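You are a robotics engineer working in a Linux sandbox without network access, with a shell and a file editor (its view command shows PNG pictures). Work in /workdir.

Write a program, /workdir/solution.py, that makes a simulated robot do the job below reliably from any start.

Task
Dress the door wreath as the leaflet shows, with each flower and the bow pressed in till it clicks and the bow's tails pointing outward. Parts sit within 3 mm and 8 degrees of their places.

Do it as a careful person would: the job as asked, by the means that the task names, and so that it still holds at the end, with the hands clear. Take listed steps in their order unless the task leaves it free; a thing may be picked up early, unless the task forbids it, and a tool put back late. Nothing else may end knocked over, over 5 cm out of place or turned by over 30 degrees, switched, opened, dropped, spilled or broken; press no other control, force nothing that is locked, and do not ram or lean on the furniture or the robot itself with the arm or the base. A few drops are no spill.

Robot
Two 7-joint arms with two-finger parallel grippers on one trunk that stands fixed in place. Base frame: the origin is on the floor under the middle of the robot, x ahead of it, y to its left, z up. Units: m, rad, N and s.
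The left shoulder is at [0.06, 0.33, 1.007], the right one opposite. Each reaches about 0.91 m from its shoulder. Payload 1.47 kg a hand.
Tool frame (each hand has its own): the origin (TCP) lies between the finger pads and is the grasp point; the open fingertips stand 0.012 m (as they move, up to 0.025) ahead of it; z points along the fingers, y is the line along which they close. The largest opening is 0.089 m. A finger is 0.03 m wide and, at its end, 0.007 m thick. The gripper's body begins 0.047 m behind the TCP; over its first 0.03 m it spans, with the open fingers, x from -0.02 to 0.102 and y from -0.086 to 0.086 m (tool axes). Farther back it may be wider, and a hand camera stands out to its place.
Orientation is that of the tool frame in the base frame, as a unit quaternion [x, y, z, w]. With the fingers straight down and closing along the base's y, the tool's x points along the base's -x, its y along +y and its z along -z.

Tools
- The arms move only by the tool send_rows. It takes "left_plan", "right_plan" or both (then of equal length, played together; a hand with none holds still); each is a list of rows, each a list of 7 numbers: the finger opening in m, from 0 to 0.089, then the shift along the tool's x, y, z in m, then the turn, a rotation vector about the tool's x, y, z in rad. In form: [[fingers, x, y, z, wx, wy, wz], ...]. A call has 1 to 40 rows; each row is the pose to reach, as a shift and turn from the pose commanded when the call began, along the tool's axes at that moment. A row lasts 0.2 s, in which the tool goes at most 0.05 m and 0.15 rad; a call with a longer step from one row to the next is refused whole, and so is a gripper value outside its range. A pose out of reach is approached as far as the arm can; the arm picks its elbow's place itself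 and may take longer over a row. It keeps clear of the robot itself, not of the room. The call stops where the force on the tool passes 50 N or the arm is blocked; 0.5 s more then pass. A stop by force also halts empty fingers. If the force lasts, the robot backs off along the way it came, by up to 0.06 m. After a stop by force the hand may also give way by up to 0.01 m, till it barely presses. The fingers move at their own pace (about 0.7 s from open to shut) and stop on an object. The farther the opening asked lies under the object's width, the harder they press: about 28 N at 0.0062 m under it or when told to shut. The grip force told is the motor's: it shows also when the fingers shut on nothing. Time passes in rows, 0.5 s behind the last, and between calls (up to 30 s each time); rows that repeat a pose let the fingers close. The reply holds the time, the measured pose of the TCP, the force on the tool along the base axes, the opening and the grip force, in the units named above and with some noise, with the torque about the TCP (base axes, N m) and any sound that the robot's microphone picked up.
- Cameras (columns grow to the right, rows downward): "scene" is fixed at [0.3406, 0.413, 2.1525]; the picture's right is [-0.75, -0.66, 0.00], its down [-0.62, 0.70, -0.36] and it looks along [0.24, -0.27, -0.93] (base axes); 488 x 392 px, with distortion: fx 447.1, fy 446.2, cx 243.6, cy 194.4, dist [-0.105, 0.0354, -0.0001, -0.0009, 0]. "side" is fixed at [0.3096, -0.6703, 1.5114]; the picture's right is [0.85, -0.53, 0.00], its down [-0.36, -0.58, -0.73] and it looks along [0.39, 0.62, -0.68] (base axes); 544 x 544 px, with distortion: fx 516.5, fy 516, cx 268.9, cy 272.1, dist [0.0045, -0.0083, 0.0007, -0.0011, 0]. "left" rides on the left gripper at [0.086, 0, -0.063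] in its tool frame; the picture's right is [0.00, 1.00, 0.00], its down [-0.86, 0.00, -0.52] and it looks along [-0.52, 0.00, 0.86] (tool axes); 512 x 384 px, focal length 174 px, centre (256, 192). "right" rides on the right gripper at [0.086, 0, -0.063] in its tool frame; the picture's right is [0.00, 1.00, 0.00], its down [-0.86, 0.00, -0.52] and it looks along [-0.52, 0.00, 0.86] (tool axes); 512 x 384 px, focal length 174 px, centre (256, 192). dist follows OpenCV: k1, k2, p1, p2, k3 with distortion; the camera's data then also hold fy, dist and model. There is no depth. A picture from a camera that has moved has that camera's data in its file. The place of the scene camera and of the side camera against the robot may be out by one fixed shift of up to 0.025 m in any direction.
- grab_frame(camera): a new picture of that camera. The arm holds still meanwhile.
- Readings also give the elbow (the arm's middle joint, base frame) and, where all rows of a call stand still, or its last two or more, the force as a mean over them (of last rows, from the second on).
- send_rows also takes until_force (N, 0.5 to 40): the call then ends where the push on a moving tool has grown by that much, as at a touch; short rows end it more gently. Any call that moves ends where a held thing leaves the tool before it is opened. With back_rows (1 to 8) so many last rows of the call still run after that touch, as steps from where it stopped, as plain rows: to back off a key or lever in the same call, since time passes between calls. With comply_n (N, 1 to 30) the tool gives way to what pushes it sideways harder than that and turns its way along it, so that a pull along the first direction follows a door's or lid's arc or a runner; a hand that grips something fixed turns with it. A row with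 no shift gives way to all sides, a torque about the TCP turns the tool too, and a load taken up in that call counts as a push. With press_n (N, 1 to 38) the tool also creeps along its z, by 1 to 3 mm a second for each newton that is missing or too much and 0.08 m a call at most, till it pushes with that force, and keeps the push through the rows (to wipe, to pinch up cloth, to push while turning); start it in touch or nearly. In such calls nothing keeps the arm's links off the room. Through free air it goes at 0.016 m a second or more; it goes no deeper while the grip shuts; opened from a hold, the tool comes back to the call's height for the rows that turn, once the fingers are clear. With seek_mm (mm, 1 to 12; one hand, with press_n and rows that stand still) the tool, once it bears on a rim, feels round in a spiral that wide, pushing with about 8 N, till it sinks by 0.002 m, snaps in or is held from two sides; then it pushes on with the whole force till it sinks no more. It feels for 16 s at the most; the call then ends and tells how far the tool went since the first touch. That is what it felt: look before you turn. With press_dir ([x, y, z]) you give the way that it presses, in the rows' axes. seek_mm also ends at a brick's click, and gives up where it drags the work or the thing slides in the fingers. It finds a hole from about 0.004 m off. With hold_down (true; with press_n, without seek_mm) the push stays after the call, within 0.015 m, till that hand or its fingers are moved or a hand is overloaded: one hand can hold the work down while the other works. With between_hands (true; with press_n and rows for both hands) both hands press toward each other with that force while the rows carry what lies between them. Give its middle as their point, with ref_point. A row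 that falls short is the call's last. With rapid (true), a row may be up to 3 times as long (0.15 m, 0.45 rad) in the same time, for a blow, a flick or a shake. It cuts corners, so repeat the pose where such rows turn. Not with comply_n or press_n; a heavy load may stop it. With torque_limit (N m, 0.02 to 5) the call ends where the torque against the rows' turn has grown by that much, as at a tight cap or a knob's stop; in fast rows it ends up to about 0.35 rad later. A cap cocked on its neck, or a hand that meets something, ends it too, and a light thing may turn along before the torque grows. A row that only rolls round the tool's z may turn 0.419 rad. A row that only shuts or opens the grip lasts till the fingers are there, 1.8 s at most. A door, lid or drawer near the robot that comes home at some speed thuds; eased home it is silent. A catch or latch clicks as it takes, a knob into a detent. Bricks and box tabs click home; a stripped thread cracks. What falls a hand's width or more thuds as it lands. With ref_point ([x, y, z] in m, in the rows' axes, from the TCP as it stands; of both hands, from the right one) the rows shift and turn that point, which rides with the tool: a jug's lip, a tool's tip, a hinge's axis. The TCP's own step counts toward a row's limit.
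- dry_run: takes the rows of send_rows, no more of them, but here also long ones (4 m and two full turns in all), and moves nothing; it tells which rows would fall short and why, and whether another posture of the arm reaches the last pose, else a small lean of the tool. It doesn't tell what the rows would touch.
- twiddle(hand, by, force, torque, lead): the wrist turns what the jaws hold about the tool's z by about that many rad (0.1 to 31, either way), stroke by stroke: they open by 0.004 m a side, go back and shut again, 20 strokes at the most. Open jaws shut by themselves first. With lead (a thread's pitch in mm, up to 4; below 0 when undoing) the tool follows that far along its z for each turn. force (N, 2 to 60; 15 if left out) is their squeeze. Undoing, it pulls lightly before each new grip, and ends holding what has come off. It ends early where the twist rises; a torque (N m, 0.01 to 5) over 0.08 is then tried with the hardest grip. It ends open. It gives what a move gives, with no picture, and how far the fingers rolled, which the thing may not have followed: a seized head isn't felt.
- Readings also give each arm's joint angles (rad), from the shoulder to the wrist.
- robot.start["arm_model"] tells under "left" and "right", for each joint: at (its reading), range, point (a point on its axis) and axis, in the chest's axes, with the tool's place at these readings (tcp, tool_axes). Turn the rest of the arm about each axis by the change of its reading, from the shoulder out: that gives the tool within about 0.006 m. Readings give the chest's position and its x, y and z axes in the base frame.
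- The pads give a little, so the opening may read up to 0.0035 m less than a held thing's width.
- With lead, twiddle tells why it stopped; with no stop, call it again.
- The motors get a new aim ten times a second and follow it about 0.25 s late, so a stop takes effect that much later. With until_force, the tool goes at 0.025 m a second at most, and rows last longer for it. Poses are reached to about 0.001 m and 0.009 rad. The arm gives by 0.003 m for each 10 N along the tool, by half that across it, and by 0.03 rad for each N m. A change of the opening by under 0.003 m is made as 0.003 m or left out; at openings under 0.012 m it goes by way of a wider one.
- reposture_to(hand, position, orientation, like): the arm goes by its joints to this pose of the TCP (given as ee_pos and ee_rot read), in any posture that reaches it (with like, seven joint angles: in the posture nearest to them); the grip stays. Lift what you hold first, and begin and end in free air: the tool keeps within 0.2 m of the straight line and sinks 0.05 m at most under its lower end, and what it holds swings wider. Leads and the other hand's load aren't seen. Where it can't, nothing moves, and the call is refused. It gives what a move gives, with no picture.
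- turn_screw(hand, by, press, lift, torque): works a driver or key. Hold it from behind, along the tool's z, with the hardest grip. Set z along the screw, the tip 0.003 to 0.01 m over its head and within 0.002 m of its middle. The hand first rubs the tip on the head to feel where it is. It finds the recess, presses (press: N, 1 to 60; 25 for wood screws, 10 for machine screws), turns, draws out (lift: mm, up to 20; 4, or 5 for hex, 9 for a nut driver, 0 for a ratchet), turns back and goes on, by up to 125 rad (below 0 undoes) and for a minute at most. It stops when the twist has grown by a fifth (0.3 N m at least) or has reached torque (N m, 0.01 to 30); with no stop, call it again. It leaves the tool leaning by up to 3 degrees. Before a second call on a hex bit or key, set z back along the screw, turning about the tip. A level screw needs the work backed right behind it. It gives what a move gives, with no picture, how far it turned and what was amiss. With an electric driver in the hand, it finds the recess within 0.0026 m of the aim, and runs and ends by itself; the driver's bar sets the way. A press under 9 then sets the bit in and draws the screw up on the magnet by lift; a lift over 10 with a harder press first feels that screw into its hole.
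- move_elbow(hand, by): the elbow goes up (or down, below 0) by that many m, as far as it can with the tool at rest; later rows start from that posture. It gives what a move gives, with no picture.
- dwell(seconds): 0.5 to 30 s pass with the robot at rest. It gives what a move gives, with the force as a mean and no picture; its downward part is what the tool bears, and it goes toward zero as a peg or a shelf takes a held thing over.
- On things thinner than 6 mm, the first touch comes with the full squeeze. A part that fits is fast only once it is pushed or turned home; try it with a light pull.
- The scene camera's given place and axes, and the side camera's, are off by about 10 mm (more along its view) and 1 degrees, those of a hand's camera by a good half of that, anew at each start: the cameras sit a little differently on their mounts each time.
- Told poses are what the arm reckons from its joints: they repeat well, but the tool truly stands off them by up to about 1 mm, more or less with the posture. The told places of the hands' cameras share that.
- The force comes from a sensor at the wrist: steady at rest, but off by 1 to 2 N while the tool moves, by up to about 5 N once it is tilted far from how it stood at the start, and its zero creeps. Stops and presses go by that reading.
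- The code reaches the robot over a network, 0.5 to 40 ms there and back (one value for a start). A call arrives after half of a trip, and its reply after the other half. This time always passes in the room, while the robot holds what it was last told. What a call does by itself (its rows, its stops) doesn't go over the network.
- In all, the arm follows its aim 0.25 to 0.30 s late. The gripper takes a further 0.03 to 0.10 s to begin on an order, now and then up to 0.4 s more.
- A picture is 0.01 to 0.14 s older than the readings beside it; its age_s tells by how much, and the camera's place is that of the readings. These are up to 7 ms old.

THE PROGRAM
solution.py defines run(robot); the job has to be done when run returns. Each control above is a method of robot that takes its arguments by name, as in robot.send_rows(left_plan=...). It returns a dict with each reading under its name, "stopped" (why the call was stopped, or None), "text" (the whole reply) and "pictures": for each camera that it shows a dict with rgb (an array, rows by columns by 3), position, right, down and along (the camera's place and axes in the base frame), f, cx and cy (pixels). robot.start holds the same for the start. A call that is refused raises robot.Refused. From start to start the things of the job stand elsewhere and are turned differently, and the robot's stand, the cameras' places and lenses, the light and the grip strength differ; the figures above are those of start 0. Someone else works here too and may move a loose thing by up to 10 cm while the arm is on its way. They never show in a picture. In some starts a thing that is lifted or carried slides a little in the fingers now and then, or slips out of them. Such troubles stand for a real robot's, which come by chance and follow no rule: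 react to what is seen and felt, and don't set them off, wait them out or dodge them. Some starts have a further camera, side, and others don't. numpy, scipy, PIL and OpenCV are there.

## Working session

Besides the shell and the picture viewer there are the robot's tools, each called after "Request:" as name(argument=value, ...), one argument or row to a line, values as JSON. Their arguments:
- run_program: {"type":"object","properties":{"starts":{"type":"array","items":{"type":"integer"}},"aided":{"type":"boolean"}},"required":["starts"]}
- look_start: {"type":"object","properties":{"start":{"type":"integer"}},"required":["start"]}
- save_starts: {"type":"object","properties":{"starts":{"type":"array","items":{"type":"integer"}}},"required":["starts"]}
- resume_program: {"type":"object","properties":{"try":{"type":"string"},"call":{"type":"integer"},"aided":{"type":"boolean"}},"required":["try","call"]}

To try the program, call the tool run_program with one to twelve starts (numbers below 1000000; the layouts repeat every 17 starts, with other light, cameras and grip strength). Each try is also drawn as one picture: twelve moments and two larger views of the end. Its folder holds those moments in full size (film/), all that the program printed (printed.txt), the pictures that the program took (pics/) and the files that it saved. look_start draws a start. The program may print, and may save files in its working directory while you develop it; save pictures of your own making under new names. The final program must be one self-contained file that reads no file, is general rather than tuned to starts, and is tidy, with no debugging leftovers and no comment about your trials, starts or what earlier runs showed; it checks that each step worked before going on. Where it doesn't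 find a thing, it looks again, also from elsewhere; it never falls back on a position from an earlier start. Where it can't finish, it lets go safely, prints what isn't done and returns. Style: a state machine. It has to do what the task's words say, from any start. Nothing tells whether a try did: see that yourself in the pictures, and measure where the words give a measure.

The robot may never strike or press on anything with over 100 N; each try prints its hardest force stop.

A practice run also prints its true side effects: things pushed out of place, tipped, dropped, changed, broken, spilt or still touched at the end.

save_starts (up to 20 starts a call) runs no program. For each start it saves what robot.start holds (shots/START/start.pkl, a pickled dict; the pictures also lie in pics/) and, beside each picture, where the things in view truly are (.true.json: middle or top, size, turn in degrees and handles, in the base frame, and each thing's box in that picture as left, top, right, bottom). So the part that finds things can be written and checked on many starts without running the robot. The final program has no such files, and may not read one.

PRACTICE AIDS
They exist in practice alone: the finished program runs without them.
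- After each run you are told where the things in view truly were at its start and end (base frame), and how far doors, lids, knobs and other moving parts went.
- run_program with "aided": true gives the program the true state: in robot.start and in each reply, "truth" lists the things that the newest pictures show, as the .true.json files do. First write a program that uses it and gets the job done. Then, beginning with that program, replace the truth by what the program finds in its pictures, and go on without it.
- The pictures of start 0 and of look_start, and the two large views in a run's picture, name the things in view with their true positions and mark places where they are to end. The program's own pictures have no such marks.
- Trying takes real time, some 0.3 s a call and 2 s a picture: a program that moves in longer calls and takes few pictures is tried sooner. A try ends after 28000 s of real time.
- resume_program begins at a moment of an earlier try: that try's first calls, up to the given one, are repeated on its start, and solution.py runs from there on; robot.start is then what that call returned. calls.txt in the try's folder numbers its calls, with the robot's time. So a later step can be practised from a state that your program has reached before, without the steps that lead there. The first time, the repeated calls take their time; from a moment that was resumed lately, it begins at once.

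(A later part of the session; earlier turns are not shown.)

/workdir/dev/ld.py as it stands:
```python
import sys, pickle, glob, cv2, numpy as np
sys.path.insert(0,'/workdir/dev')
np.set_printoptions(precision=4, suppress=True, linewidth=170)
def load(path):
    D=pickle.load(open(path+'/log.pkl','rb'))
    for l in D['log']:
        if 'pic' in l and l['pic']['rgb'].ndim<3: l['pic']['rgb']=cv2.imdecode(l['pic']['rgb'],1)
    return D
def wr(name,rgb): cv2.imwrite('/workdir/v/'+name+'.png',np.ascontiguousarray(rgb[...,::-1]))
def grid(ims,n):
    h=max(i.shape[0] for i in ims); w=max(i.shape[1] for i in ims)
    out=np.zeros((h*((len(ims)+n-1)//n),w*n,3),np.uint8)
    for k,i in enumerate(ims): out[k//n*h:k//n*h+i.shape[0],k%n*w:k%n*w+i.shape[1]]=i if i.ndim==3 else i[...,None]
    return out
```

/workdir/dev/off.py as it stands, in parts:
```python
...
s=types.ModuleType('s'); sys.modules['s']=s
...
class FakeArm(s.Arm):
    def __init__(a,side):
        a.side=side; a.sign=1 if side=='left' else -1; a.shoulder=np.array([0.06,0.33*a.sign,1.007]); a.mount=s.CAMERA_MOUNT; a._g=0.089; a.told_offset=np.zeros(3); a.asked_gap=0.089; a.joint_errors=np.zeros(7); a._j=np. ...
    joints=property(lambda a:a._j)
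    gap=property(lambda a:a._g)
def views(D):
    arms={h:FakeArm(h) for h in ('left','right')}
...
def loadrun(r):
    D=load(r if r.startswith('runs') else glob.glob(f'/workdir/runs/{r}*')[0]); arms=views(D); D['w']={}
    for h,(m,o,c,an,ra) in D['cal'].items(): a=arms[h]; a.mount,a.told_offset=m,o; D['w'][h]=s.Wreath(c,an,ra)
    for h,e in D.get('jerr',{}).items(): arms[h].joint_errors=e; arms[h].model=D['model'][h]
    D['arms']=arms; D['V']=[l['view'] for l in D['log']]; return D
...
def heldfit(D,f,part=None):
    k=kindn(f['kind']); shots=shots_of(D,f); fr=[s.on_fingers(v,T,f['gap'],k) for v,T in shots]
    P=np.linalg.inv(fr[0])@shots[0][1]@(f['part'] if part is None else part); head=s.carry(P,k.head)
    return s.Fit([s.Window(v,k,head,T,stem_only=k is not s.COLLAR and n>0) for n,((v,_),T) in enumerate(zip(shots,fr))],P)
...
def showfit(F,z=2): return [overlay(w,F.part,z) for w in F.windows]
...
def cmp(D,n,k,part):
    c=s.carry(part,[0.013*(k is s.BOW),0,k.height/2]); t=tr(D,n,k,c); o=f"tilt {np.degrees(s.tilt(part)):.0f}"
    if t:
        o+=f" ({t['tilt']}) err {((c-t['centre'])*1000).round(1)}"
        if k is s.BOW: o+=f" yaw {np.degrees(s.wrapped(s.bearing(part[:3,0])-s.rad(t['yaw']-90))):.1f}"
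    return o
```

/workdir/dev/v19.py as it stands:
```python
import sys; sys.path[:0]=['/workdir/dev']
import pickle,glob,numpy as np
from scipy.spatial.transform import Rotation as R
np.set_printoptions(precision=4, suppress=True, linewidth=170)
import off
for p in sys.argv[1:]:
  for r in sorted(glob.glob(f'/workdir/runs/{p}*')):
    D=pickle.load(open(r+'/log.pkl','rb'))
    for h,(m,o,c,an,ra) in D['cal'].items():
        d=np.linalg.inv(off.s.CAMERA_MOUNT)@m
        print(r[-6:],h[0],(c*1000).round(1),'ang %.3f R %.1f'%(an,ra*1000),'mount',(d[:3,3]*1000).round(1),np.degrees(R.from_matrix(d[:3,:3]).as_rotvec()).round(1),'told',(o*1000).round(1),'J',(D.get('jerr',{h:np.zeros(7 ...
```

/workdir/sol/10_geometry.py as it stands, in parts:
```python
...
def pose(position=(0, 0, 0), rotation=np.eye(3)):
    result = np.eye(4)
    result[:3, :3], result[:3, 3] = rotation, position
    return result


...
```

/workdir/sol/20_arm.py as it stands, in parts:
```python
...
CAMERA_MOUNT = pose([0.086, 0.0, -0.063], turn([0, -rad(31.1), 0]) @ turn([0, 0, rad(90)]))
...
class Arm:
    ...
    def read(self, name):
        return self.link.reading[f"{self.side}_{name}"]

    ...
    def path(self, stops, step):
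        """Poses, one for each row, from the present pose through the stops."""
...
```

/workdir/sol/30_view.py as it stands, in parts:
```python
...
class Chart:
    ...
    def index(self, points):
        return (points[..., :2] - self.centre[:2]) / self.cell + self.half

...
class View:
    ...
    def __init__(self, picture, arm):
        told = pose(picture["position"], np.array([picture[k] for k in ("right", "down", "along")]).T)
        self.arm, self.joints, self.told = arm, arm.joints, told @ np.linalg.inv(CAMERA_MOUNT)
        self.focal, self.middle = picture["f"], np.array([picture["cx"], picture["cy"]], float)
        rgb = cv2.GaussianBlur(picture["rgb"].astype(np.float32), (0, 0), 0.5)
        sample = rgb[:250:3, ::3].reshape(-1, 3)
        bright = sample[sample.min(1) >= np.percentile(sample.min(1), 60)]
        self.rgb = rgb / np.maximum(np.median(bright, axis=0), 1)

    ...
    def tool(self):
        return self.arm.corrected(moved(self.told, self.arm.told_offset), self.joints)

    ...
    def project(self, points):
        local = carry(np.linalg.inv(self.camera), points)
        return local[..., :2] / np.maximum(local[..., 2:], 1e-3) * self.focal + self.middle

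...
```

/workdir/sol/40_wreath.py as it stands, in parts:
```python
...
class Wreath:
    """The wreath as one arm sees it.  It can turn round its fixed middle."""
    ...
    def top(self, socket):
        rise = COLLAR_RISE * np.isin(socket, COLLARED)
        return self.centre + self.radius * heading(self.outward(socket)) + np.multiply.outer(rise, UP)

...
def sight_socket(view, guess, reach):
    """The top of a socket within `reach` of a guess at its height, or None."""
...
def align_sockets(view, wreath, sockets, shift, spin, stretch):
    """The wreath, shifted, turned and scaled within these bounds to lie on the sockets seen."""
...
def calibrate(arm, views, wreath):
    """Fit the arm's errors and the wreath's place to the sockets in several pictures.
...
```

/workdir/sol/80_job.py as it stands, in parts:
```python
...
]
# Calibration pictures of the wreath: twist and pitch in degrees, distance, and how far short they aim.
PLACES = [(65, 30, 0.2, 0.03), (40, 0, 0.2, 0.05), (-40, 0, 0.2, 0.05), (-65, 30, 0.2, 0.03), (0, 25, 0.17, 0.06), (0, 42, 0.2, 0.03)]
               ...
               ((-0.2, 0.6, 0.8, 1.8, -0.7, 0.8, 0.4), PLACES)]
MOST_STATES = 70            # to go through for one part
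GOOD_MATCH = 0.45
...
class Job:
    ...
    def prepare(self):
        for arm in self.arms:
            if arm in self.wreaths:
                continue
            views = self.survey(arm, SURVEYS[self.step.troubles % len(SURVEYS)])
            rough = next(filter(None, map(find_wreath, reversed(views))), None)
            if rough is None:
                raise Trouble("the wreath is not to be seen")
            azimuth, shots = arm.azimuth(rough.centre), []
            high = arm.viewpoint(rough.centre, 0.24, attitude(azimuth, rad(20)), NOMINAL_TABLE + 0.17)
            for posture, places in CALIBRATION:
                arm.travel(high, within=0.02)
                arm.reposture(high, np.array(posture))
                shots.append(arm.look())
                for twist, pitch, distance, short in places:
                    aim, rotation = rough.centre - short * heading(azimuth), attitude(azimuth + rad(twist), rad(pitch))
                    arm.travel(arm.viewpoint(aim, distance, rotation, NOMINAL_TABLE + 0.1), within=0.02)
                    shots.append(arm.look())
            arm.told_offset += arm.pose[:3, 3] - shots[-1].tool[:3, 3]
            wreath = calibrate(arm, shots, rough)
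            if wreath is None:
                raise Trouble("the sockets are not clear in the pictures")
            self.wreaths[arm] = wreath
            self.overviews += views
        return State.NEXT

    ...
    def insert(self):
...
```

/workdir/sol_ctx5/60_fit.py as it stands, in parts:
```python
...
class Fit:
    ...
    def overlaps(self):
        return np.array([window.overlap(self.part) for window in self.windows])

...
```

Request:
run_program(
  starts=[34,28,35,17,42,43],
  aided=true,
)

```text
start 34: the program ran to its end; ended at 219 s after 167 calls; force stops 0; side effects: none; picture: runs/024_start34/film.png
truly, at the start (base frame, m): leaf collar middle [0.744, 0.395, 0.745], turned -174.0 degrees; leaf collar middle [0.805, 0.279, 0.745], turned 67.0 degrees; leaf collar middle [0.745, -0.165, 0.745], turned -26.0 degrees; leaf collar middle [0.745, -0.265, 0.745], turned 4.0 degrees; blue ribbon bow middle [0.857, -0.39, 0.759], turned -55.0 degrees; purple paper rose middle [0.495, -0.254, 0.752], turned -128.0 degrees; red paper gerbera middle [0.653, 0.537, 0.758], turned 166.0 degrees; white paper daisy middle [0.636, 0.35, 0.762], turned -90.0 degrees; pink paper rose middle [0.636, -0.322, 0.766], turned -90.0 degrees; yellow paper gerbera middle [0.688, -0.474, 0.758], turned -115.0 degrees; white paper daisy middle [0.512, 0.248, 0.758], turned 43.0 degrees; white paper daisy middle [0.636, -0.178, 0.762], turned -90.0 degrees; yellow paper gerbera middle [0.86, 0.48, 0.758], turned 69.0 degrees; pink paper rose middle [0.591, 0.24, 0.766], turned 72.0 degrees; white paper daisy middle [0.517, -0.145, 0.758], turned 72.0 degrees; red paper gerbera middle [0.556, -0.376, 0.758], turned -77.0 degrees
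truly, at the end (base frame, m): leaf collar middle [0.744, 0.395, 0.745], turned -174.0 degrees; leaf collar middle [0.805, 0.279, 0.745], turned 67.0 degrees; leaf collar middle [0.745, -0.165, 0.745], turned -26.0 degrees; leaf collar middle [0.745, -0.265, 0.745], turned 4.0 degrees; blue ribbon bow middle [0.857, -0.39, 0.759], turned -55.0 degrees; purple paper rose middle [0.495, -0.254, 0.752], turned -128.0 degrees; red paper gerbera middle [0.653, 0.537, 0.758], turned 166.0 degrees; white paper daisy middle [0.636, 0.35, 0.762], turned -90.0 degrees; pink paper rose middle [0.636, -0.322, 0.766], turned -90.0 degrees; yellow paper gerbera middle [0.688, -0.474, 0.758], turned -115.0 degrees; white paper daisy middle [0.512, 0.248, 0.758], turned 43.0 degrees; white paper daisy middle [0.636, -0.178, 0.762], turned -90.0 degrees; yellow paper gerbera middle [0.86, 0.48, 0.758], turned 69.0 degrees; pink paper rose middle [0.591, 0.24, 0.766], turned 72.0 degrees; white paper daisy middle [0.517, -0.145, 0.758], turned 72.0 degrees; red paper gerbera middle [0.556, -0.376, 0.758], turned -77.0 degrees
                                                                                                                                                                                                                                                                                                                                                                                                                                                                                                                                                                                                                                                                                                                                                                                                                                                                                                                                                                                                                                                                                                                                                                                                                                                                                                                      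                                                                                                                                                                                                                                                                                                                                                                                                                                                                                                                                                                                                                                                                                                                                                                                                                                                                                                                                                                                                                                                                                                                                                                                                                                                        
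real 208 pictures 48

start 28: the program ran to its end; ended at 220 s after 163 calls; force stops 0; side effects: none; picture: runs/024_start28/film.png
truly, at the start (base frame, m): leaf collar middle [0.736, 0.39, 0.745], turned 91.0 degrees; leaf collar middle [0.747, 0.276, 0.745], turned -85.0 degrees; leaf collar middle [0.825, -0.174, 0.745], turned -3.0 degrees; leaf collar middle [0.852, -0.359, 0.745], turned -43.0 degrees; blue ribbon bow middle [0.559, -0.421, 0.759], turned 24.0 degrees; purple paper rose middle [0.564, -0.236, 0.766], turned -87.0 degrees; red paper gerbera middle [0.505, 0.458, 0.758], turned 119.0 degrees; white paper daisy middle [0.636, 0.35, 0.762], turned -90.0 degrees; pink paper rose middle [0.848, -0.267, 0.752], turned 1.0 degrees; yellow paper gerbera middle [0.521, -0.307, 0.758], turned 36.0 degrees; white paper daisy middle [0.485, 0.32, 0.758], turned -31.0 degrees; white paper daisy middle [0.636, -0.16, 0.762], turned -87.0 degrees; yellow paper gerbera middle [0.625, 0.502, 0.758], turned -105.0 degrees; pink paper rose middle [0.759, 0.519, 0.752], turned 75.0 degrees; white paper daisy middle [0.511, -0.177, 0.758], turned 35.0 degrees; red paper gerbera middle [0.651, -0.43, 0.758], turned 72.0 degrees
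truly, at the end (base frame, m): leaf collar middle [0.736, 0.39, 0.745], turned 91.0 degrees; leaf collar middle [0.747, 0.276, 0.745], turned -85.0 degrees; leaf collar middle [0.825, -0.174, 0.745], turned -3.0 degrees; leaf collar middle [0.852, -0.359, 0.745], turned -43.0 degrees; blue ribbon bow middle [0.559, -0.421, 0.759], turned 24.0 degrees; purple paper rose middle [0.564, -0.236, 0.766], turned -87.0 degrees; red paper gerbera middle [0.505, 0.458, 0.758], turned 119.0 degrees; white paper daisy middle [0.636, 0.35, 0.762], turned -90.0 degrees; pink paper rose middle [0.848, -0.267, 0.752], turned 1.0 degrees; yellow paper gerbera middle [0.521, -0.307, 0.758], turned 36.0 degrees; white paper daisy middle [0.485, 0.32, 0.758], turned -31.0 degrees; white paper daisy middle [0.636, -0.16, 0.762], turned -87.0 degrees; yellow paper gerbera middle [0.625, 0.502, 0.758], turned -105.0 degrees; pink paper rose middle [0.759, 0.519, 0.752], turned 75.0 degrees; white paper daisy middle [0.511, -0.177, 0.758], turned 35.0 degrees; red paper gerbera middle [0.651, -0.43, 0.758], turned 72.0 degrees
                                                                                                                                                                                                                                                                                                                                                                                                                                                                                                                                                                                                                                                                                                                                                                                                                                                                                                                                                                                                                                                                                                                                                                                                                                                                                                                          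                                                                                                                                                                                                                                                                                                                                                                                                                                                                                                                                                                                                                                                                                                                                                                                                                                                                                                                                                                                                                                                                                                                                                                                                                                                    
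real 193 pictures 48

start 35: the program ran to its end; ended at 217 s after 168 calls; force stops 0; side effects: none; picture: runs/024_start35/film.png
truly, at the start (base frame, m): leaf collar middle [0.745, 0.468, 0.745], turned -179.0 degrees; leaf collar middle [0.778, 0.373, 0.745], turned -3.0 degrees; leaf collar middle [0.745, -0.065, 0.745], turned -26.0 degrees; leaf collar middle [0.729, -0.169, 0.745], turned -3.0 degrees; blue ribbon bow middle [0.62, -0.383, 0.759], turned 25.0 degrees; purple paper rose middle [0.54, -0.341, 0.752], turned 38.0 degrees; red paper gerbera middle [0.669, 0.639, 0.758], turned 76.0 degrees; white paper daisy middle [0.835, 0.474, 0.758], turned -58.0 degrees; pink paper rose middle [0.857, -0.099, 0.752], turned -63.0 degrees; yellow paper gerbera middle [0.544, -0.211, 0.762], turned -91.0 degrees; white paper daisy middle [0.631, 0.326, 0.753], turned 104.0 degrees; white paper daisy middle [0.621, -0.068, 0.762], turned -91.0 degrees; yellow paper gerbera middle [0.636, 0.522, 0.762], turned -90.0 degrees; pink paper rose middle [0.576, 0.326, 0.752], turned 5.0 degrees; white paper daisy middle [0.545, -0.067, 0.762], turned -91.0 degrees; red paper gerbera middle [0.621, -0.14, 0.762], turned -91.0 degrees
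truly, at the end (base frame, m): leaf collar middle [0.745, 0.468, 0.745], turned -179.0 degrees; leaf collar middle [0.778, 0.373, 0.745], turned -3.0 degrees; leaf collar middle [0.745, -0.065, 0.745], turned -26.0 degrees; leaf collar middle [0.729, -0.169, 0.745], turned -3.0 degrees; blue ribbon bow middle [0.62, -0.383, 0.759], turned 25.0 degrees; purple paper rose middle [0.54, -0.341, 0.752], turned 38.0 degrees; red paper gerbera middle [0.669, 0.639, 0.758], turned 76.0 degrees; white paper daisy middle [0.835, 0.474, 0.758], turned -58.0 degrees; pink paper rose middle [0.857, -0.099, 0.752], turned -63.0 degrees; yellow paper gerbera middle [0.544, -0.211, 0.762], turned -91.0 degrees; white paper daisy middle [0.631, 0.326, 0.753], turned 104.0 degrees; white paper daisy middle [0.621, -0.068, 0.762], turned -91.0 degrees; yellow paper gerbera middle [0.636, 0.522, 0.762], turned -90.0 degrees; pink paper rose middle [0.576, 0.326, 0.752], turned 5.0 degrees; white paper daisy middle [0.545, -0.067, 0.762], turned -91.0 degrees; red paper gerbera middle [0.621, -0.14, 0.762], turned -91.0 degrees
                                                                                                                                                                                                                                                                                                                                                                                                                                                                                                                                                                                                                                                                                                                                                                                                                                                                                                                                                                                                                                                                                                                                                                                                                                                                                                                      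                                                                                                                                                                                                                                                                                                                                                                                                                                                                                                                                                                                                                                                                                                                                                                                                                                                                                                                                                                                                                                                                                                                                                                                                                                                        
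real 189 pictures 48

start 17: the program ran to its end; ended at 204 s after 164 calls; force stops 0; side effects: none; picture: runs/024_start17/film.png
truly, at the start (base frame, m): leaf collar middle [0.744, 0.395, 0.745], turned -174.0 degrees; leaf collar middle [0.805, 0.279, 0.745], turned 67.0 degrees; leaf collar middle [0.745, -0.165, 0.745], turned -26.0 degrees; leaf collar middle [0.745, -0.265, 0.745], turned 4.0 degrees; blue ribbon bow middle [0.857, -0.39, 0.759], turned -55.0 degrees; purple paper rose middle [0.495, -0.254, 0.752], turned -128.0 degrees; red paper gerbera middle [0.653, 0.537, 0.758], turned 166.0 degrees; white paper daisy middle [0.636, 0.35, 0.762], turned -90.0 degrees; pink paper rose middle [0.636, -0.322, 0.766], turned -90.0 degrees; yellow paper gerbera middle [0.688, -0.474, 0.758], turned -115.0 degrees; white paper daisy middle [0.512, 0.248, 0.758], turned 43.0 degrees; white paper daisy middle [0.636, -0.178, 0.762], turned -90.0 degrees; yellow paper gerbera middle [0.86, 0.48, 0.758], turned 69.0 degrees; pink paper rose middle [0.591, 0.24, 0.766], turned 72.0 degrees; white paper daisy middle [0.517, -0.145, 0.758], turned 72.0 degrees; red paper gerbera middle [0.556, -0.376, 0.758], turned -77.0 degrees
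truly, at the end (base frame, m): leaf collar middle [0.744, 0.395, 0.745], turned -174.0 degrees; leaf collar middle [0.805, 0.279, 0.745], turned 67.0 degrees; leaf collar middle [0.745, -0.165, 0.745], turned -26.0 degrees; leaf collar middle [0.745, -0.265, 0.745], turned 4.0 degrees; blue ribbon bow middle [0.857, -0.39, 0.759], turned -55.0 degrees; purple paper rose middle [0.495, -0.254, 0.752], turned -128.0 degrees; red paper gerbera middle [0.653, 0.537, 0.758], turned 166.0 degrees; white paper daisy middle [0.636, 0.35, 0.762], turned -90.0 degrees; pink paper rose middle [0.636, -0.322, 0.766], turned -90.0 degrees; yellow paper gerbera middle [0.688, -0.474, 0.758], turned -115.0 degrees; white paper daisy middle [0.512, 0.248, 0.758], turned 43.0 degrees; white paper daisy middle [0.636, -0.178, 0.762], turned -90.0 degrees; yellow paper gerbera middle [0.86, 0.48, 0.758], turned 69.0 degrees; pink paper rose middle [0.591, 0.24, 0.766], turned 72.0 degrees; white paper daisy middle [0.517, -0.145, 0.758], turned 72.0 degrees; red paper gerbera middle [0.556, -0.376, 0.758], turned -77.0 degrees
                                                                                                                                                                                                                                                                                                                                                                                                                                                                                                                                                                                                                                                                                                                                                                                                                                                                                                                                                                                                                                                                                                                                                                                                                                                                                                                      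                                                                                                                                                                                                                                                                                                                                                                                                                                                                                                                                                                                                                                                                                                                                                                                                                                                                                                                                                                                                                                                                                                                                                                                                                                                        
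real 184 pictures 48

start 42: the program ran to its end; ended at 219 s after 167 calls; force stops 0; side effects: none; picture: runs/024_start42/film.png
truly, at the start (base frame, m): leaf collar middle [0.873, 0.304, 0.745], turned 131.0 degrees; leaf collar middle [0.733, 0.185, 0.745], turned -168.0 degrees; leaf collar middle [0.729, -0.289, 0.745], turned -11.0 degrees; leaf collar middle [0.86, -0.461, 0.745], turned 134.0 degrees; blue ribbon bow middle [0.747, -0.548, 0.759], turned 85.0 degrees; purple paper rose middle [0.636, -0.223, 0.752], turned 63.0 degrees; red paper gerbera middle [0.497, 0.319, 0.758], turned 148.0 degrees; white paper daisy middle [0.731, 0.395, 0.758], turned -74.0 degrees; pink paper rose middle [0.847, -0.288, 0.752], turned -163.0 degrees; yellow paper gerbera middle [0.509, -0.44, 0.754], turned 57.0 degrees; white paper daisy middle [0.702, 0.297, 0.758], turned 87.0 degrees; white paper daisy middle [0.715, -0.376, 0.758], turned -17.0 degrees; yellow paper gerbera middle [0.601, 0.408, 0.758], turned 79.0 degrees; pink paper rose middle [0.555, 0.23, 0.766], turned -87.0 degrees; white paper daisy middle [0.56, -0.278, 0.762], turned -90.0 degrees; red paper gerbera middle [0.631, -0.527, 0.758], turned -113.0 degrees
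truly, at the end (base frame, m): leaf collar middle [0.873, 0.304, 0.745], turned 131.0 degrees; leaf collar middle [0.733, 0.185, 0.745], turned -168.0 degrees; leaf collar middle [0.729, -0.289, 0.745], turned -11.0 degrees; leaf collar middle [0.86, -0.461, 0.745], turned 134.0 degrees; blue ribbon bow middle [0.747, -0.548, 0.759], turned 85.0 degrees; purple paper rose middle [0.636, -0.223, 0.752], turned 63.0 degrees; red paper gerbera middle [0.497, 0.319, 0.758], turned 148.0 degrees; white paper daisy middle [0.731, 0.395, 0.758], turned -74.0 degrees; pink paper rose middle [0.847, -0.288, 0.752], turned -163.0 degrees; yellow paper gerbera middle [0.509, -0.44, 0.754], turned 57.0 degrees; white paper daisy middle [0.702, 0.297, 0.758], turned 87.0 degrees; white paper daisy middle [0.715, -0.376, 0.758], turned -17.0 degrees; yellow paper gerbera middle [0.601, 0.408, 0.758], turned 79.0 degrees; pink paper rose middle [0.555, 0.23, 0.766], turned -87.0 degrees; white paper daisy middle [0.56, -0.278, 0.762], turned -90.0 degrees; red paper gerbera middle [0.631, -0.527, 0.758], turned -113.0 degrees
                                                                                                                                                                                                                                                                                                                                                                                                                                                                                                                                                                                                                                                                                                                                                                                                                                                                                                                                                                                                                                                                                                                                                                                                                                                                                                                   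                                                                                                                                                                                                                                                                                                                                                                                                                                                                                                                                                                                                                                                                                                                                                                                                                                                                                                                                                                                                                                                                                                                                                                                                                                                           
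real 203 pictures 48

start 43: the program ran to its end; ended at 221 s after 167 calls; force stops 0; side effects: none; picture: runs/024_start43/film.png
truly, at the start (base frame, m): leaf collar middle [0.74, 0.375, 0.745], turned -171.0 degrees; leaf collar middle [0.811, 0.244, 0.745], turned -3.0 degrees; leaf collar middle [0.745, -0.215, 0.745], turned -26.0 degrees; leaf collar middle [0.864, -0.25, 0.745], turned 15.0 degrees; blue ribbon bow middle [0.633, -0.495, 0.759], turned 83.0 degrees; purple paper rose middle [0.542, -0.457, 0.752], turned 160.0 degrees; red paper gerbera middle [0.56, 0.372, 0.762], turned -90.0 degrees; white paper daisy middle [0.849, 0.407, 0.758], turned -70.0 degrees; pink paper rose middle [0.821, -0.525, 0.752], turned -47.0 degrees; yellow paper gerbera middle [0.56, -0.372, 0.762], turned -90.0 degrees; white paper daisy middle [0.567, 0.501, 0.758], turned -45.0 degrees; white paper daisy middle [0.636, -0.228, 0.762], turned -90.0 degrees; yellow paper gerbera middle [0.74, 0.462, 0.758], turned 96.0 degrees; pink paper rose middle [0.508, 0.215, 0.752], turned -93.0 degrees; white paper daisy middle [0.523, -0.201, 0.762], turned -117.0 degrees; red paper gerbera middle [0.636, -0.3, 0.762], turned -90.0 degrees
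truly, at the end (base frame, m): leaf collar middle [0.74, 0.375, 0.745], turned -171.0 degrees; leaf collar middle [0.811, 0.244, 0.745], turned -3.0 degrees; leaf collar middle [0.745, -0.215, 0.745], turned -26.0 degrees; leaf collar middle [0.864, -0.25, 0.745], turned 15.0 degrees; blue ribbon bow middle [0.633, -0.495, 0.759], turned 83.0 degrees; purple paper rose middle [0.542, -0.457, 0.752], turned 160.0 degrees; red paper gerbera middle [0.56, 0.372, 0.762], turned -90.0 degrees; white paper daisy middle [0.849, 0.407, 0.758], turned -70.0 degrees; pink paper rose middle [0.821, -0.525, 0.752], turned -47.0 degrees; yellow paper gerbera middle [0.56, -0.372, 0.762], turned -90.0 degrees; white paper daisy middle [0.567, 0.501, 0.758], turned -45.0 degrees; white paper daisy middle [0.636, -0.228, 0.762], turned -90.0 degrees; yellow paper gerbera middle [0.74, 0.462, 0.758], turned 96.0 degrees; pink paper rose middle [0.508, 0.215, 0.752], turned -93.0 degrees; white paper daisy middle [0.523, -0.201, 0.762], turned -117.0 degrees; red paper gerbera middle [0.636, -0.3, 0.762], turned -90.0 degrees
                                                                                                                                                                                                                                                                                                                                                                                                                                                                                                                                                                                                                                                                                                                                                                                                                                                                                                                                                                                                                                                                                                                                                                                                                                                                                                                      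                                                                                                                                                                                                                                                                                                                                                                                                                                                                                                                                                                                                                                                                                                                                                                                                                                                                                                                                                                                                                                                                                                                                                                                                                                                        
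real 208 pictures 48
```

```bash
cd /workdir && python dev/v19.py 024; head -c 700 runs/024_start34/printed.txt; cat > dev/v24.py <<'E'
from off import *
from scipy.optimize import least_squares
def pnp(v,W0):
    G=s.align_sockets(v,W0,np.arange(13),0.009,0.05,0.04); px=np.full((13,2),np.nan)
    for k in range(13):
        p=s.sight_socket(v,G.top(k),0.003)
        if p is not None: px[k]=v.project(p)
    ok=np.isfinite(px[:,0])
    if ok.sum()<8: return None
    def e(x): return (v.project(s.Wreath(x[:3],x[3]).top(np.arange(13)))-px)[ok].ravel()
    r=least_squares(e,np.r_[G.centre,G.angle],loss='cauchy',f_scale=0.4,x_scale=0.001); return r.x,ok.sum(),np.median(np.abs(r.fun))
if __name__=='__main__':
  for r in sorted(glob.glob('/workdir/runs/024*')):
    D=loadrun(r[9:])
    for h in ('left','right'):
        W=D['w'][h]; L=[l for l in D['log'] if l['side']==h][3:]; X=[]
        for l in L:
            x=pnp(l['view'],W)
            if x: X.append(np.r_[(x[0][:3]-W.centre)*1000,(x[0][3]-W.angle)*120,x[1]])
            if len(sys.argv)>1 and sys.argv[1] in r: print(l['joints'].round(1),X[-1].round(1),((l['ee']-l['view'].told[:3,3])*1000).round(1))
        X=np.array(X); print(r[-7:],h,len(X),'std',X.std(0).round(2),'max',np.abs(X).max(0).round(2))
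E
cd dev; python v24.py 34
```

```text
tart17 l [679.3  49.4 766.7] ang -0.003 R 120.0 mount [-0.  -0.1 -2.5] [ 0.2 -0.2  0.1] told [ 0.4  1.2 -1.1] J [ 0.   0.2 -0.7 -1.  -0.1 -0.  -0.3]
tart17 r [679.8  50.2 766.5] ang 0.001 R 120.1 mount [ 4.6  5.  -2.7] [ 0.5  0.6 -0.1] told [ 1.   0.7 -0.4] J [ 0.  -0.2  1.5  0.9  1.4 -1.6 -0.6]
tart28 l [679.7  49.1 767. ] ang 0.004 R 119.9 mount [1.8 0.8 0.8] [ 0.3 -0.6 -0.2] told [ 0.1  1.  -1.2] J [ 0.   0.1  1.2  1.1  1.6 -0.6  1.1]
tart28 r [681.1  48.  766.8] ang -0.001 R 120.0 mount [ 5.9 -2.9 -1.5] [-0.2 -0.4 -0.5] told [ 0.4  0.9 -0.2] J [-0.  -1.6  1.9  1.  -8.5  0.6  0.4]
tart34 l [680.1  50.6 766.6] ang 0.003 R 120.0 mount [-5.8 -3.8 -1.8] [-0.1 -0.   0.4] told [-0.5  0.5 -1. ] J [ 0.   2.1 -1.3 -4.4  3.8  3.9 -0. ]
tart34 r [679.6  50.2 766.7] ang 0.002 R 120.1 mount [ 3.5  2.5 -8. ] [-0.3  0.2  0.7] told [-0.2  0.7 -0.1] J [ 0.   0.   0.1  0.1  0.2 -0.2  0.1]
tart35 l [679.9 150.1 766.6] ang 0.001 R 120.0 mount [ 6.4 -1.6 -7.7] [ 0.6  0.1 -0.1] told [ 0.1  1.  -1.3] J [ 0.  -0.1  0.  -0.2  0.1 -0.1 -0.3]
tart35 r [679.9 150.1 766.7] ang 0.001 R 120.2 mount [ 0.8 -0.1  6.5] [0.1 0.1 0.1] told [ 0.4  0.8 -0.1] J [ 0.  -0.  -0.  -0.2 -0.1 -0.3  0. ]
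tart42 l [679.4 -50.1 766.8] ang -0.001 R 120.1 mount [-5.6  2.4 -6.3] [0.9 0.1 0.2] told [ 0.9 -0.2 -1.3] J [ 0.  -0.3  0.8  0.2 -0.4  0.1  0. ]
tart42 r [679.9 -50.2 767.9] ang 0.002 R 120.2 mount [  1.5  -5.3 -15.3] [0.1 0.4 0. ] told [ 0.6 -0.8  1.1] J [ 0.   0.4  0.   0.  -0.1 -0.5 -0.4]
tart43 l [679.7  -0.1 767.2] ang 0.000 R 120.1 mount [-7.3  4.4 -4.3] [-0.3 -0.  -0.5] told [ 0.   0.8 -0.7] J [ 0.  -0.3 -0.1  0.5  0.7  0.8  0.3]
tart43 r [680.6  -0.6 767.2] ang -0.000 R 120.0 mount [-2.6  2.7  7.9] [ 0.5 -0.3  0.1] told [0.8 0.5 0.2] J [-0.   0.7  0.4  0.8 -0.2 -0.4  0.4]
  [0] prepare l
   reposture left True [0.5  0.52 1.  ] [ 0 40  0] [-0.6  0.2  0.8  1.9 -0.1  1.2 -2.9]
   reposture left True [0.45 0.4  0.98] [ 0 20  0] [ 0.7 -0.1 -0.4  2.5 -0.4 -0.1  0.3]
   reposture right True [0.63 0.02 0.95] [72  0  0] [ 2.5 -1.2 -1.6  1.5 -0.8  1.2 -0.9]
  [197] finish r
   reposture right True [ 0.45 -0.4   0.98] [ 0 20  0] [-0.3  0.1  0.7  2.3 -0.6 -0.   0.5]
Not done: collar on socket 1, collar on socket 4, collar on socket 11, collar on socket 8, yellow gerbera on socket 11, red gerbera on socket 8, yellow gerbera on socket 1, red gerbera on socket 4, pink rose on socket 2, purple rose on socket 5, pink rose on socket 10, purple rose on socket 7, daisy on socketTraceback (most recent call last):
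  File "/workdir/dev/v24.py", line 14, in <module>
    D=loadrun(r[9:])
  File "/workdir/dev/off.py", line 38, in loadrun
    D=load(r if r.startswith('runs') else glob.glob(f'/workdir/runs/{r}*')[0]); arms=views(D); D['w']={}
  File "/workdir/dev/ld.py", line 5, in load
    D=pickle.load(open(path+'/log.pkl','rb'))
                  ~~~~^^^^^^^^^^^^^^^^^^^^^^
FileNotFoundError: [Errno 2] No such file or directory: 'runs/024_start17/log.pkl'
```

```bash
cd /workdir && python dev/v24.py 34 | cut -c1-150
```

```text
start17 left 21 std [0.15 0.14 0.16 0.08 1.68] max [ 0.37  0.36  0.42  0.17 13.  ]
start17 right 21 std [0.15 0.17 0.2  0.04 1.68] max [ 0.53  0.37  0.66  0.09 13.  ]
start28 left 21 std [0.13 0.17 0.14 0.04 1.65] max [ 0.35  0.51  0.44  0.1  13.  ]
start28 right 19 std [0.14 0.12 0.19 0.04 1.79] max [ 0.36  0.23  0.43  0.09 13.  ]
[-1.9 -0.6  2.2  1.8  0.7  0.7 -0.4] [ 0.1  0.  -0.1 -0.  13. ] [-0.3  1.  -0.8]
[-1.5 -1.1  1.9  1.6  0.7  0.9  1. ] [-0.2  0.   0.1 -0.  13. ] [-0.2  0.8 -1. ]
[-2.  -0.9  2.1  1.4  0.7  1.3  0.3] [-0.1  0.   0.4 -0.1 10. ] [-0.4  0.9 -1.1]
[-2.2 -0.7  2.4  1.4  0.5  1.2 -1. ] [ 0.  -0.1  0.   0.  10. ] [-0.3  0.9 -0.6]
[-2.5 -0.6  2.6  1.6  1.   1.1 -1.9] [-0.1 -0.  -0.1 -0.  13. ] [-0.2  0.9 -0.8]
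[-1.8 -0.4  2.3  2.2  0.9  0.3 -0.7] [-0.2  0.   0.1 -0.1  9. ] [-0.1  0.8 -0.8]
[-2.  -0.4  2.6  2.1  2.2  0.1 -1.9] [-0.1  0.1  0.1  0.  13. ] [-0.2  0.7 -0.9]
[ 2.6 -0.7 -2.   1.8 -0.9  0.9  0.6] [ 0.2 -0.2 -0.2 -0.  13. ] [-0.4  0.6 -1.2]
[ 3.1 -0.9 -2.   1.6 -1.3  1.4  2. ] [ 0.1 -0.2  0.2 -0.  13. ] [-0.4  0.8 -0.8]
[ 2.8 -1.1 -1.8  1.4 -1.   1.5  1.2] [-0.   0.1 -0.2 -0.1 10. ] [-0.4  0.6 -0.6]
[ 2.8 -1.2 -1.7  1.4 -1.1  1.5 -0.2] [-0.1  0.1  0.1  0.  10. ] [-0.3  0.6 -0.6]
[ 2.4 -1.5 -1.5  1.6 -1.1  1.2 -0.8] [ 0.1 -0.1  0.1 -0.  12. ] [-0.4  0.7 -1.1]
[ 2.3 -1.1 -1.7  2.1 -1.6  1.   0.9] [0.2 0.1 0.1 0.1 9. ] [-0.4  0.5 -1.2]
[ 2.2 -1.2 -1.7  2.3 -2.1  0.8  1.2] [-0.2  0.   0.  -0.  13. ] [-0.1  0.5 -0.9]
[-0.3  0.5  0.8  1.8 -0.6  0.7  0.4] [ 0.1  0.  -0.1 -0.  13. ] [-0.4  0.7 -0.9]
[ 0.4  0.6  0.4  1.6 -0.9  1.1  1.9] [-0.1  0.1 -0.   0.1 13. ] [-0.3  0.7 -0.8]
[-0.   0.7  0.7  1.4 -0.4  1.2  1. ] [ 0.  -0.1  0.1  0.  10. ] [-0.5  0.8 -0.9]
[-0.2  0.8  0.9  1.4 -0.6  1.2 -0.4] [-0.1 -0.   0.  -0.  10. ] [-0.2  0.9 -0.9]
[-0.7  1.   1.2  1.7 -0.5  0.9 -1.1] [-0.   0.1 -0.2  0.1 12. ] [-0.2  0.7 -0.6]
[-0.2  0.4  0.6  2.2 -0.7  0.2  0.5] [0.1 0.  0.1 0.  9. ] [-0.2  0.5 -0.8]
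[ 0.8  0.3 -0.4  2.4 -0.5 -0.3  0.5] [ 0.1  0.1  0.   0.  13. ] [-0.5  0.5 -1. ]
start34 left 21 std [0.11 0.1  0.14 0.05 1.62] max [ 0.17  0.23  0.41  0.14 13.  ]
[-2.  -0.7  2.3  1.5  0.7  0.8 -0.4] [-0.2  0.  -0.2  0.  13. ] [0.2 0.6 0. ]
[-2.5 -0.8  2.6  1.3  1.   1.2 -1.8] [-0.  -0.1  0.3  0.  13. ] [-0.1  0.9 -0.1]
[-2.2 -1.   2.3  1.1  0.7  1.4 -1. ] [-0.1 -0.  -0.1  0.  10. ] [-0.   0.3  0. ]
[-2.1 -1.   2.1  1.1  0.8  1.4  0.4] [ 0.  -0.1  0.5 -0.  10. ] [ 0.1  0.8 -0.4]
[-1.6 -1.2  1.9  1.4  0.7  1.1  1. ] [ 0.1 -0.1  0.  -0.1 13. ] [-0.2  0.9 -0.3]
[-1.8 -0.6  2.3  2.   1.   0.4 -0.7] [-0.2 -0.   0.1 -0.   9. ] [ 0.4  0.6 -0.1]
[-1.9 -0.5  2.6  2.   1.9  0.1 -1.6] [-0.2  0.   0.4  0.  13. ] [ 0.2  0.6 -0.2]
[ 2.9 -0.9 -2.   1.5 -1.   1.   0.5] [-0.2 -0.   0.2 -0.  13. ] [ 0.2  0.6 -0.4]
[ 2.7 -1.3 -1.8  1.4 -0.8  1.1 -0.9] [ 0.1  0.   0.1 -0.  13. ] [-0.   0.4  0.1]
[-0.   1.2  1.3  1.  -1.1  1.6 -0.3] [-0.  0.  0. -0. 10.] [ 0.   0.6 -0.2]
[ 0.   1.1  1.2  1.  -1.   1.5  1.1] [-0.1 -0.1  0.3  0.  10. ] [-0.2  0.6 -0.4]
[ 0.2  1.   1.   1.3 -1.3  1.4  1.9] [-0.  0. -0. -0. 13.] [-0.   0.6 -0.1]
[-0.5  1.   1.3  1.9 -1.4  0.8  0.9] [-0.1 -0.2  0.1 -0.1  9. ] [-0.   0.4 -0.2]
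[-0.6  0.9  1.2  2.1 -1.9  0.6  1.3] [-0.3 -0.1  0.1  0.  13. ] [ 0.4  0.9 -0.2]
[ 0.   0.6  0.7  1.6 -0.5  0.8  0.3] [ 0.3  0.   0.2  0.  13. ] [ 0.1  0.6 -0.2]
[-0.4  1.   1.1  1.4 -0.4  1.  -1.1] [ 0.  -0.   0.3  0.  13. ] [-0.1  0.6 -0.4]
[ 0.1  0.9  0.8  1.1 -0.6  1.3 -0.4] [ 0.4  0.1  0.2  0.  10. ] [-0.3  0.4 -0.2]
[ 0.3  0.9  0.5  1.1 -0.4  1.3  0.9] [ 0.1  0.  -0.1  0.  10. ] [-0.2  0.9  0.2]
[ 0.6  0.7  0.3  1.4 -0.8  1.1  1.8] [ 0.1 -0.1 -0.1  0.  13. ] [0.1 0.9 0. ]
[-0.   0.5  0.6  2.  -0.7  0.3  0.5] [0.  0.  0.1 0.  9. ] [-0.1  0.6 -0.4]
[ 0.9  0.5 -0.6  2.1 -1.2 -0.3  1.2] [-0.   0.1  0.1  0.1 13. ] [-0.2  0.7 -0.1]
start34 right 21 std [0.15 0.06 0.16 0.04 1.68] max [ 0.35  0.17  0.47  0.1  13.  ]
start35 left 21 std [0.11 0.13 0.14 0.08 1.32] max [ 0.29  0.41  0.34  0.21 13.  ]
start35 right 21 std [0.12 0.15 0.2  0.04 1.77] max [ 0.27  0.34  0.9   0.09 13.  ]
start42 left 21 std [0.11 0.11 0.1  0.05 1.68] max [ 0.28  0.22  0.24  0.11 13.  ]
start42 right 21 std [0.11 0.12 0.14 0.04 1.28] max [ 0.3   0.3   0.62  0.1  13.  ]
start43 left 21 std [0.13 0.13 0.13 0.05 1.68] max [ 0.29  0.22  0.41  0.12 13.  ]
start43 right 21 std [0.12 0.16 0.12 0.06 1.74] max [ 0.28  0.35  0.21  0.17 13.  ]
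```

```bash
cd /workdir && cat > dev/v25.py <<'E'
from v24 import *
from multiprocessing import Pool
import time
def one(r):
    D=loadrun(r[9:]); out=''
    for h in ('left','right'):
        a=D['arms'][h]; W0=D['w'][h]; L=[l for l in D['log'] if l['side']==h][3:]; full=(a.mount,a.joint_errors)
        sub=[0,1,3,6, 7,9,11,12, 14,15,16,18]
        a.mount=s.CAMERA_MOUNT; a.joint_errors=np.zeros(7); t=time.time()
        W=s.calibrate(a,[L[i]['view'] for i in sub],s.Wreath(W0.centre+[0.004,-0.004,0.002],W0.angle+0.03)); t=time.time()-t
        X=np.array([np.r_[(x[0][:3]-W.centre)*1000] for x in (pnp(l['view'],W) for l in L) if x])
        out+=f"{r[-7:]} {h[0]} {t:.1f}s dW {((W.centre-W0.centre)*1000).round(1)} dM {((a.mount-full[0])[:3,3]*1000).round(1)} dJ {((a.joint_errors-full[1])*1000).round(1)} max {np.abs(X).max(0).round(2)}\n"
    return out
print(''.join(Pool(6).map(one,sorted(glob.glob('/workdir/runs/024*')))))
E
nproc; OMP_NUM_THREADS=1 python dev/v25.py
```

```text
2
start17 l 27.3s dW [ 0.2 -0.  -0.3] dM [0.1 0.1 0.2] dJ [-0.  -0.2 -0.  -0.2  0.3 -0.1  0.1] max [0.42 0.41 0.72]
start17 r 38.0s dW [ 0.1  0.1 -0.1] dM [0.1 0.  0.1] dJ [ 0.   0.1  0.1  0.  -0.3 -0.2 -0.3] max [0.51 0.39 0.71]
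start28 l 27.7s dW [ 0.3  0.  -0.3] dM [ 0.1 -0.2  0.4] dJ [-0.  -0.   0.1 -0.3 -0.2 -0.2 -0.9] max [0.47 0.37 0.36]
start28 r 33.5s dW [ 0.2 -0.1 -0.2] dM [0.1 0.  0.1] dJ [ 0.  -0.2 -0.2 -0.  -0.  -0.2 -0.1] max [0.36 0.25 0.67]
start34 l 27.0s dW [-0.1  0.  -0.1] dM [-0.1 -0.   0. ] dJ [-0.   0.  -0.   0.1  0.1  0.1 -0.2] max [0.23 0.27 0.45]
start34 r 34.6s dW [-0.1  0.1 -0.1] dM [-0.1 -0.   0.2] dJ [ 0.   0.   0.2  0.1 -0.1 -0.1  0.2] max [0.29 0.24 0.38]
start35 l 27.9s dW [-0.  -0.   0.1] dM [-0.2  0.1 -0.3] dJ [-0.  -0.1 -0.1  0.1  0.2  0.1  0.4] max [0.23 0.38 0.32]
start35 r 29.8s dW [ 0.   0.1 -0.3] dM [-0.   0.   0.1] dJ [ 0.  -0.   0.1  0.1 -0.  -0.3 -0.2] max [0.31 0.35 1.12]
start42 l 28.0s dW [-0.1  0.   0. ] dM [-0.1  0.  -0. ] dJ [-0.  -0.1 -0.1  0.1  0.5  0.2 -0.1] max [0.33 0.25 0.32]
start42 r 28.1s dW [-0.3  0.1 -0.1] dM [-0.3  0.   0.1] dJ [ 0.  -0.2  0.2  0.2  0.3  0.3  0.1] max [0.29 0.3  0.47]
start43 l 27.8s dW [0.  0.2 0.1] dM [ 0.   0.  -0.3] dJ [-0.  -0.   0.   0.1 -0.1  0.   0.2] max [0.45 0.37 0.6 ]
start43 r 33.1s dW [-0.1  0.1 -0.2] dM [-0.1 -0.   0.2] dJ [ 0.   0.1  0.1  0.2 -0.1 -0.2  0. ] max [0.4  0.35 0.39]
```

```bash
cd /workdir && cat > dev/ed.py <<'E'
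def sub(f,a,b):
    f='/workdir/sol/'+f if not f.startswith(('dev','/')) else f
    s=open(f).read(); assert s.count(a)==1,(f,s.count(a),a); open(f,'w').write(s.replace(a,b))
E
python - <<'E'
import sys; sys.path.insert(0,'dev')
from ed import sub
s=open('sol/80_job.py').read(); a=s.index('# Calibration pictures'); b=s.index('MOST_STATES')
sub('80_job.py',s[a:b],'''# Calibration pictures are taken in unlike postures of the arm, so that each joint's error shows.
# With each posture go places: twist and pitch in degrees, distance, and how far short they aim.
CALIBRATION = [
    ((-2.0, -0.6, 2.3, 1.8, 0.7, 0.7, -0.4), [(65, 30, 0.2, 0.03), (-40, 0, 0.2, 0.05), (0, 42, 0.2, 0.03)]),
    ((2.6, -0.7, -2.0, 1.8, -0.9, 0.9, 0.5), [(40, 0, 0.2, 0.05), (-65, 30, 0.2, 0.03), (0, 25, 0.17, 0.06)]),
    ((-0.2, 0.6, 0.8, 1.8, -0.7, 0.8, 0.4), [(65, 30, 0.2, 0.03), (40, 0, 0.2, 0.05), (-65, 30, 0.2, 0.03)]),
]
''')
sub('80_job.py','''            arm.told_offset += arm.pose[:3, 3] - shots[-1].tool[:3, 3]
''','''            arm.told_offset = np.median([shot.told_offset for shot in shots], axis=0)
''')
sub('30_view.py','''told @ np.linalg.inv(CAMERA_MOUNT)
''','''told @ np.linalg.inv(CAMERA_MOUNT)
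        self.told_offset = arm.read("ee_pos") - self.told[:3, 3]
''')
sub('dev/off.py',"    joints=property(lambda a:a._j)\n","    joints=property(lambda a:a._j)\n    def read(a,n): return np.zeros(3)\n")
E
cat > dev/v26.py <<'E'
from off import *
D=loadrun('022_start35'); ims=[]
for f in D['fits']:
    if f['what']=='held' and 'gerbera' in f['kind'] and len(ims)<18:
        F=heldfit(D,f); print(f['own'],f['kind'],F.overlaps().round(2),cmp(D,f['own'],F.kind,D['V'][f['own']].tool@f['part']))
        ims+=showfit(F,2)
wr('a',grid(ims,6))
E
python dev/v26.py; grep -n "held #" runs/022_start35/printed.txt | cut -c1-200 | head -20
```

```text
71 yellow gerbera [0.89 0.83 0.77] tilt 22 (23) err [-0.5  0.2  0.4]
82 red gerbera [0.87 0.76 0.81] tilt 18 (20) err [-0.8  0.5  1.2]
93 yellow gerbera [0.91 0.56 0.47] tilt 22 (22) err [ 0.3 -1.6  0.3]
104 red gerbera [0.91 0.5  0.38] tilt 21 (20) err [-0.1 -2.  -0. ]
107 red gerbera [0.91 0.49 0.42] tilt 21 (20) err [ 0.  -1.5  0.7]
110 red gerbera [0.91 0.47 0.4 ] tilt 22 (20) err [-0.3 -1.4  0.6]
11:   held #24 q[0.78, 0.7, 0.63] foot moved [-0.7 -0.4 -1.5] turned [-1.  0. -0.] at [0.559 0.1   0.889] tilt 1 | err [-0.5  0.3  1.5] true tilt 0
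26:   held #35 q[0.82, 0.65, 0.7] foot moved [-0.6  0.5 -1. ] turned [-1.  0.  0.] at [0.558 0.1   0.887] tilt 1 | err [ 0.1 -0.1  0.6] true tilt 0
47:   held #49 q[0.77, 0.63, 0.8] foot moved [ 0.5  0.5 -0.1] turned [ 0. -1.  0.] at [ 0.56  -0.101  0.887] tilt 11 | err [-0.2 -0.2 -0.2] true tilt 10
62:   held #60 q[0.79, 0.77, 0.81] foot moved [-0.2 -0.2 -0.6] turned [-0. -0.  0.] at [ 0.56  -0.1    0.888] tilt 1 | err [0.6 0.  0.6] true tilt 0
78:   held #71 q[0.89, 0.81, 0.78] foot moved [-0.2  0.5  0.2] turned [-1.  1. -0.] at [ 0.558 -0.096  0.874] tilt 22 | err [-0.5  0.2  0.4] true tilt 23
96:   held #82 q[0.87, 0.76, 0.81] foot moved [-0.4  0.3 -0.1] turned [-1.  2.  0.] at [ 0.558 -0.097  0.874] tilt 18 | err [-0.8  0.5  1.2] true tilt 20
114:   held #93 q[0.91, 0.56, 0.47] foot moved [-1.2  0.7  1.1] turned [-0.  0. -0.] at [0.559 0.094 0.873] tilt 22 | err [ 0.3 -1.6  0.3] true tilt 22
133:   held #104 q[0.91, 0.5, 0.38] foot moved [-2.3  0.5  0.2] turned [-1. -1.  0.] at [0.556 0.095 0.876] tilt 21 | err [-0.1 -2.  -0. ] true tilt 20
137:   held #107 q[0.91, 0.51, 0.42] foot moved [-0.1 -0.5 -0.2] turned [ 1. -0.  0.] at [0.559 0.097 0.875] tilt 21 | err [ 0.  -1.5  0.7] true tilt 20
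141:   held #110 q[0.91, 0.47, 0.4] foot moved [-0.6  0.5  0.2] turned [-1. -1. -0.] at [0.559 0.097 0.875] tilt 22 | err [-0.3 -1.4  0.6] true tilt 20
145:   held #113 q[0.91, 0.52, 0.42] foot moved [ 0.5 -0.5 -0.3] turned [1. 0. 0.] at [0.559 0.098 0.876] tilt 21 | err [ 0.1 -1.3  0.5] true tilt 20
158:   held #120 q[0.88, 0.41, 0.39] foot moved [-2.3  0.9  1.7] turned [-1. -0.  0.] at [0.56  0.095 0.874] tilt 9 | err [-0.9 -2.7 -0.2] true tilt 8
162:   held #123 q[0.88, 0.39, 0.41] foot moved [-2.   0.7  1.5] turned [-0. -0.  0.] at [0.559 0.097 0.873] tilt 9 | err [-1.  -2.   0.3] true tilt 8
166:   held #126 q[0.88, 0.38, 0.44] foot moved [-2.2  0.7  1.6] turned [-0. -0.  0.] at [0.559 0.096 0.873] tilt 9 | err [-1.  -1.8  0.2] true tilt 8
170:   held #129 q[0.88, 0.39, 0.39] foot moved [-2.4  0.8  1.7] turned [-1. -0.  0.] at [0.56  0.095 0.874] tilt 9 | err [-0.3 -2.8  0.6] true tilt 8
184:   held #136 q[0.89, 0.43, 0.45] foot moved [-1.   1.2  0.9] turned [-0.  0.  0.] at [0.559 0.096 0.874] tilt 13 | err [-1.1 -1.5 -0.1] true tilt 13
188:   held #139 q[0.89, 0.43, 0.36] foot moved [-1.   0.4  0.4] turned [-1. -1.  0.] at [0.559 0.097 0.875] tilt 14 | err [-0.5 -2.8  0.8] true tilt 13
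192:   held #142 q[0.9, 0.42, 0.39] foot moved [-0.9  0.3  0.5] turned [-0. -1.  0.] at [0.559 0.097 0.875] tilt 14 | err [-0.7 -2.1 -0.4] true tilt 13
196:   held #145 q[0.9, 0.43, 0.38] foot moved [-0.9  0.5  0.6] turned [-1. -0.  0.] at [0.559 0.097 0.874] tilt 14 | err [-0.5 -2.4 -0.3] true tilt 13
209:   held #152 q[0.88, 0.4, 0.39] foot moved [-2.7  1.4  1.7] turned [-0. -0.  0.] at [0.559 0.095 0.873] tilt 10 | err [-0.5 -2.7  0.2] true tilt 8
```

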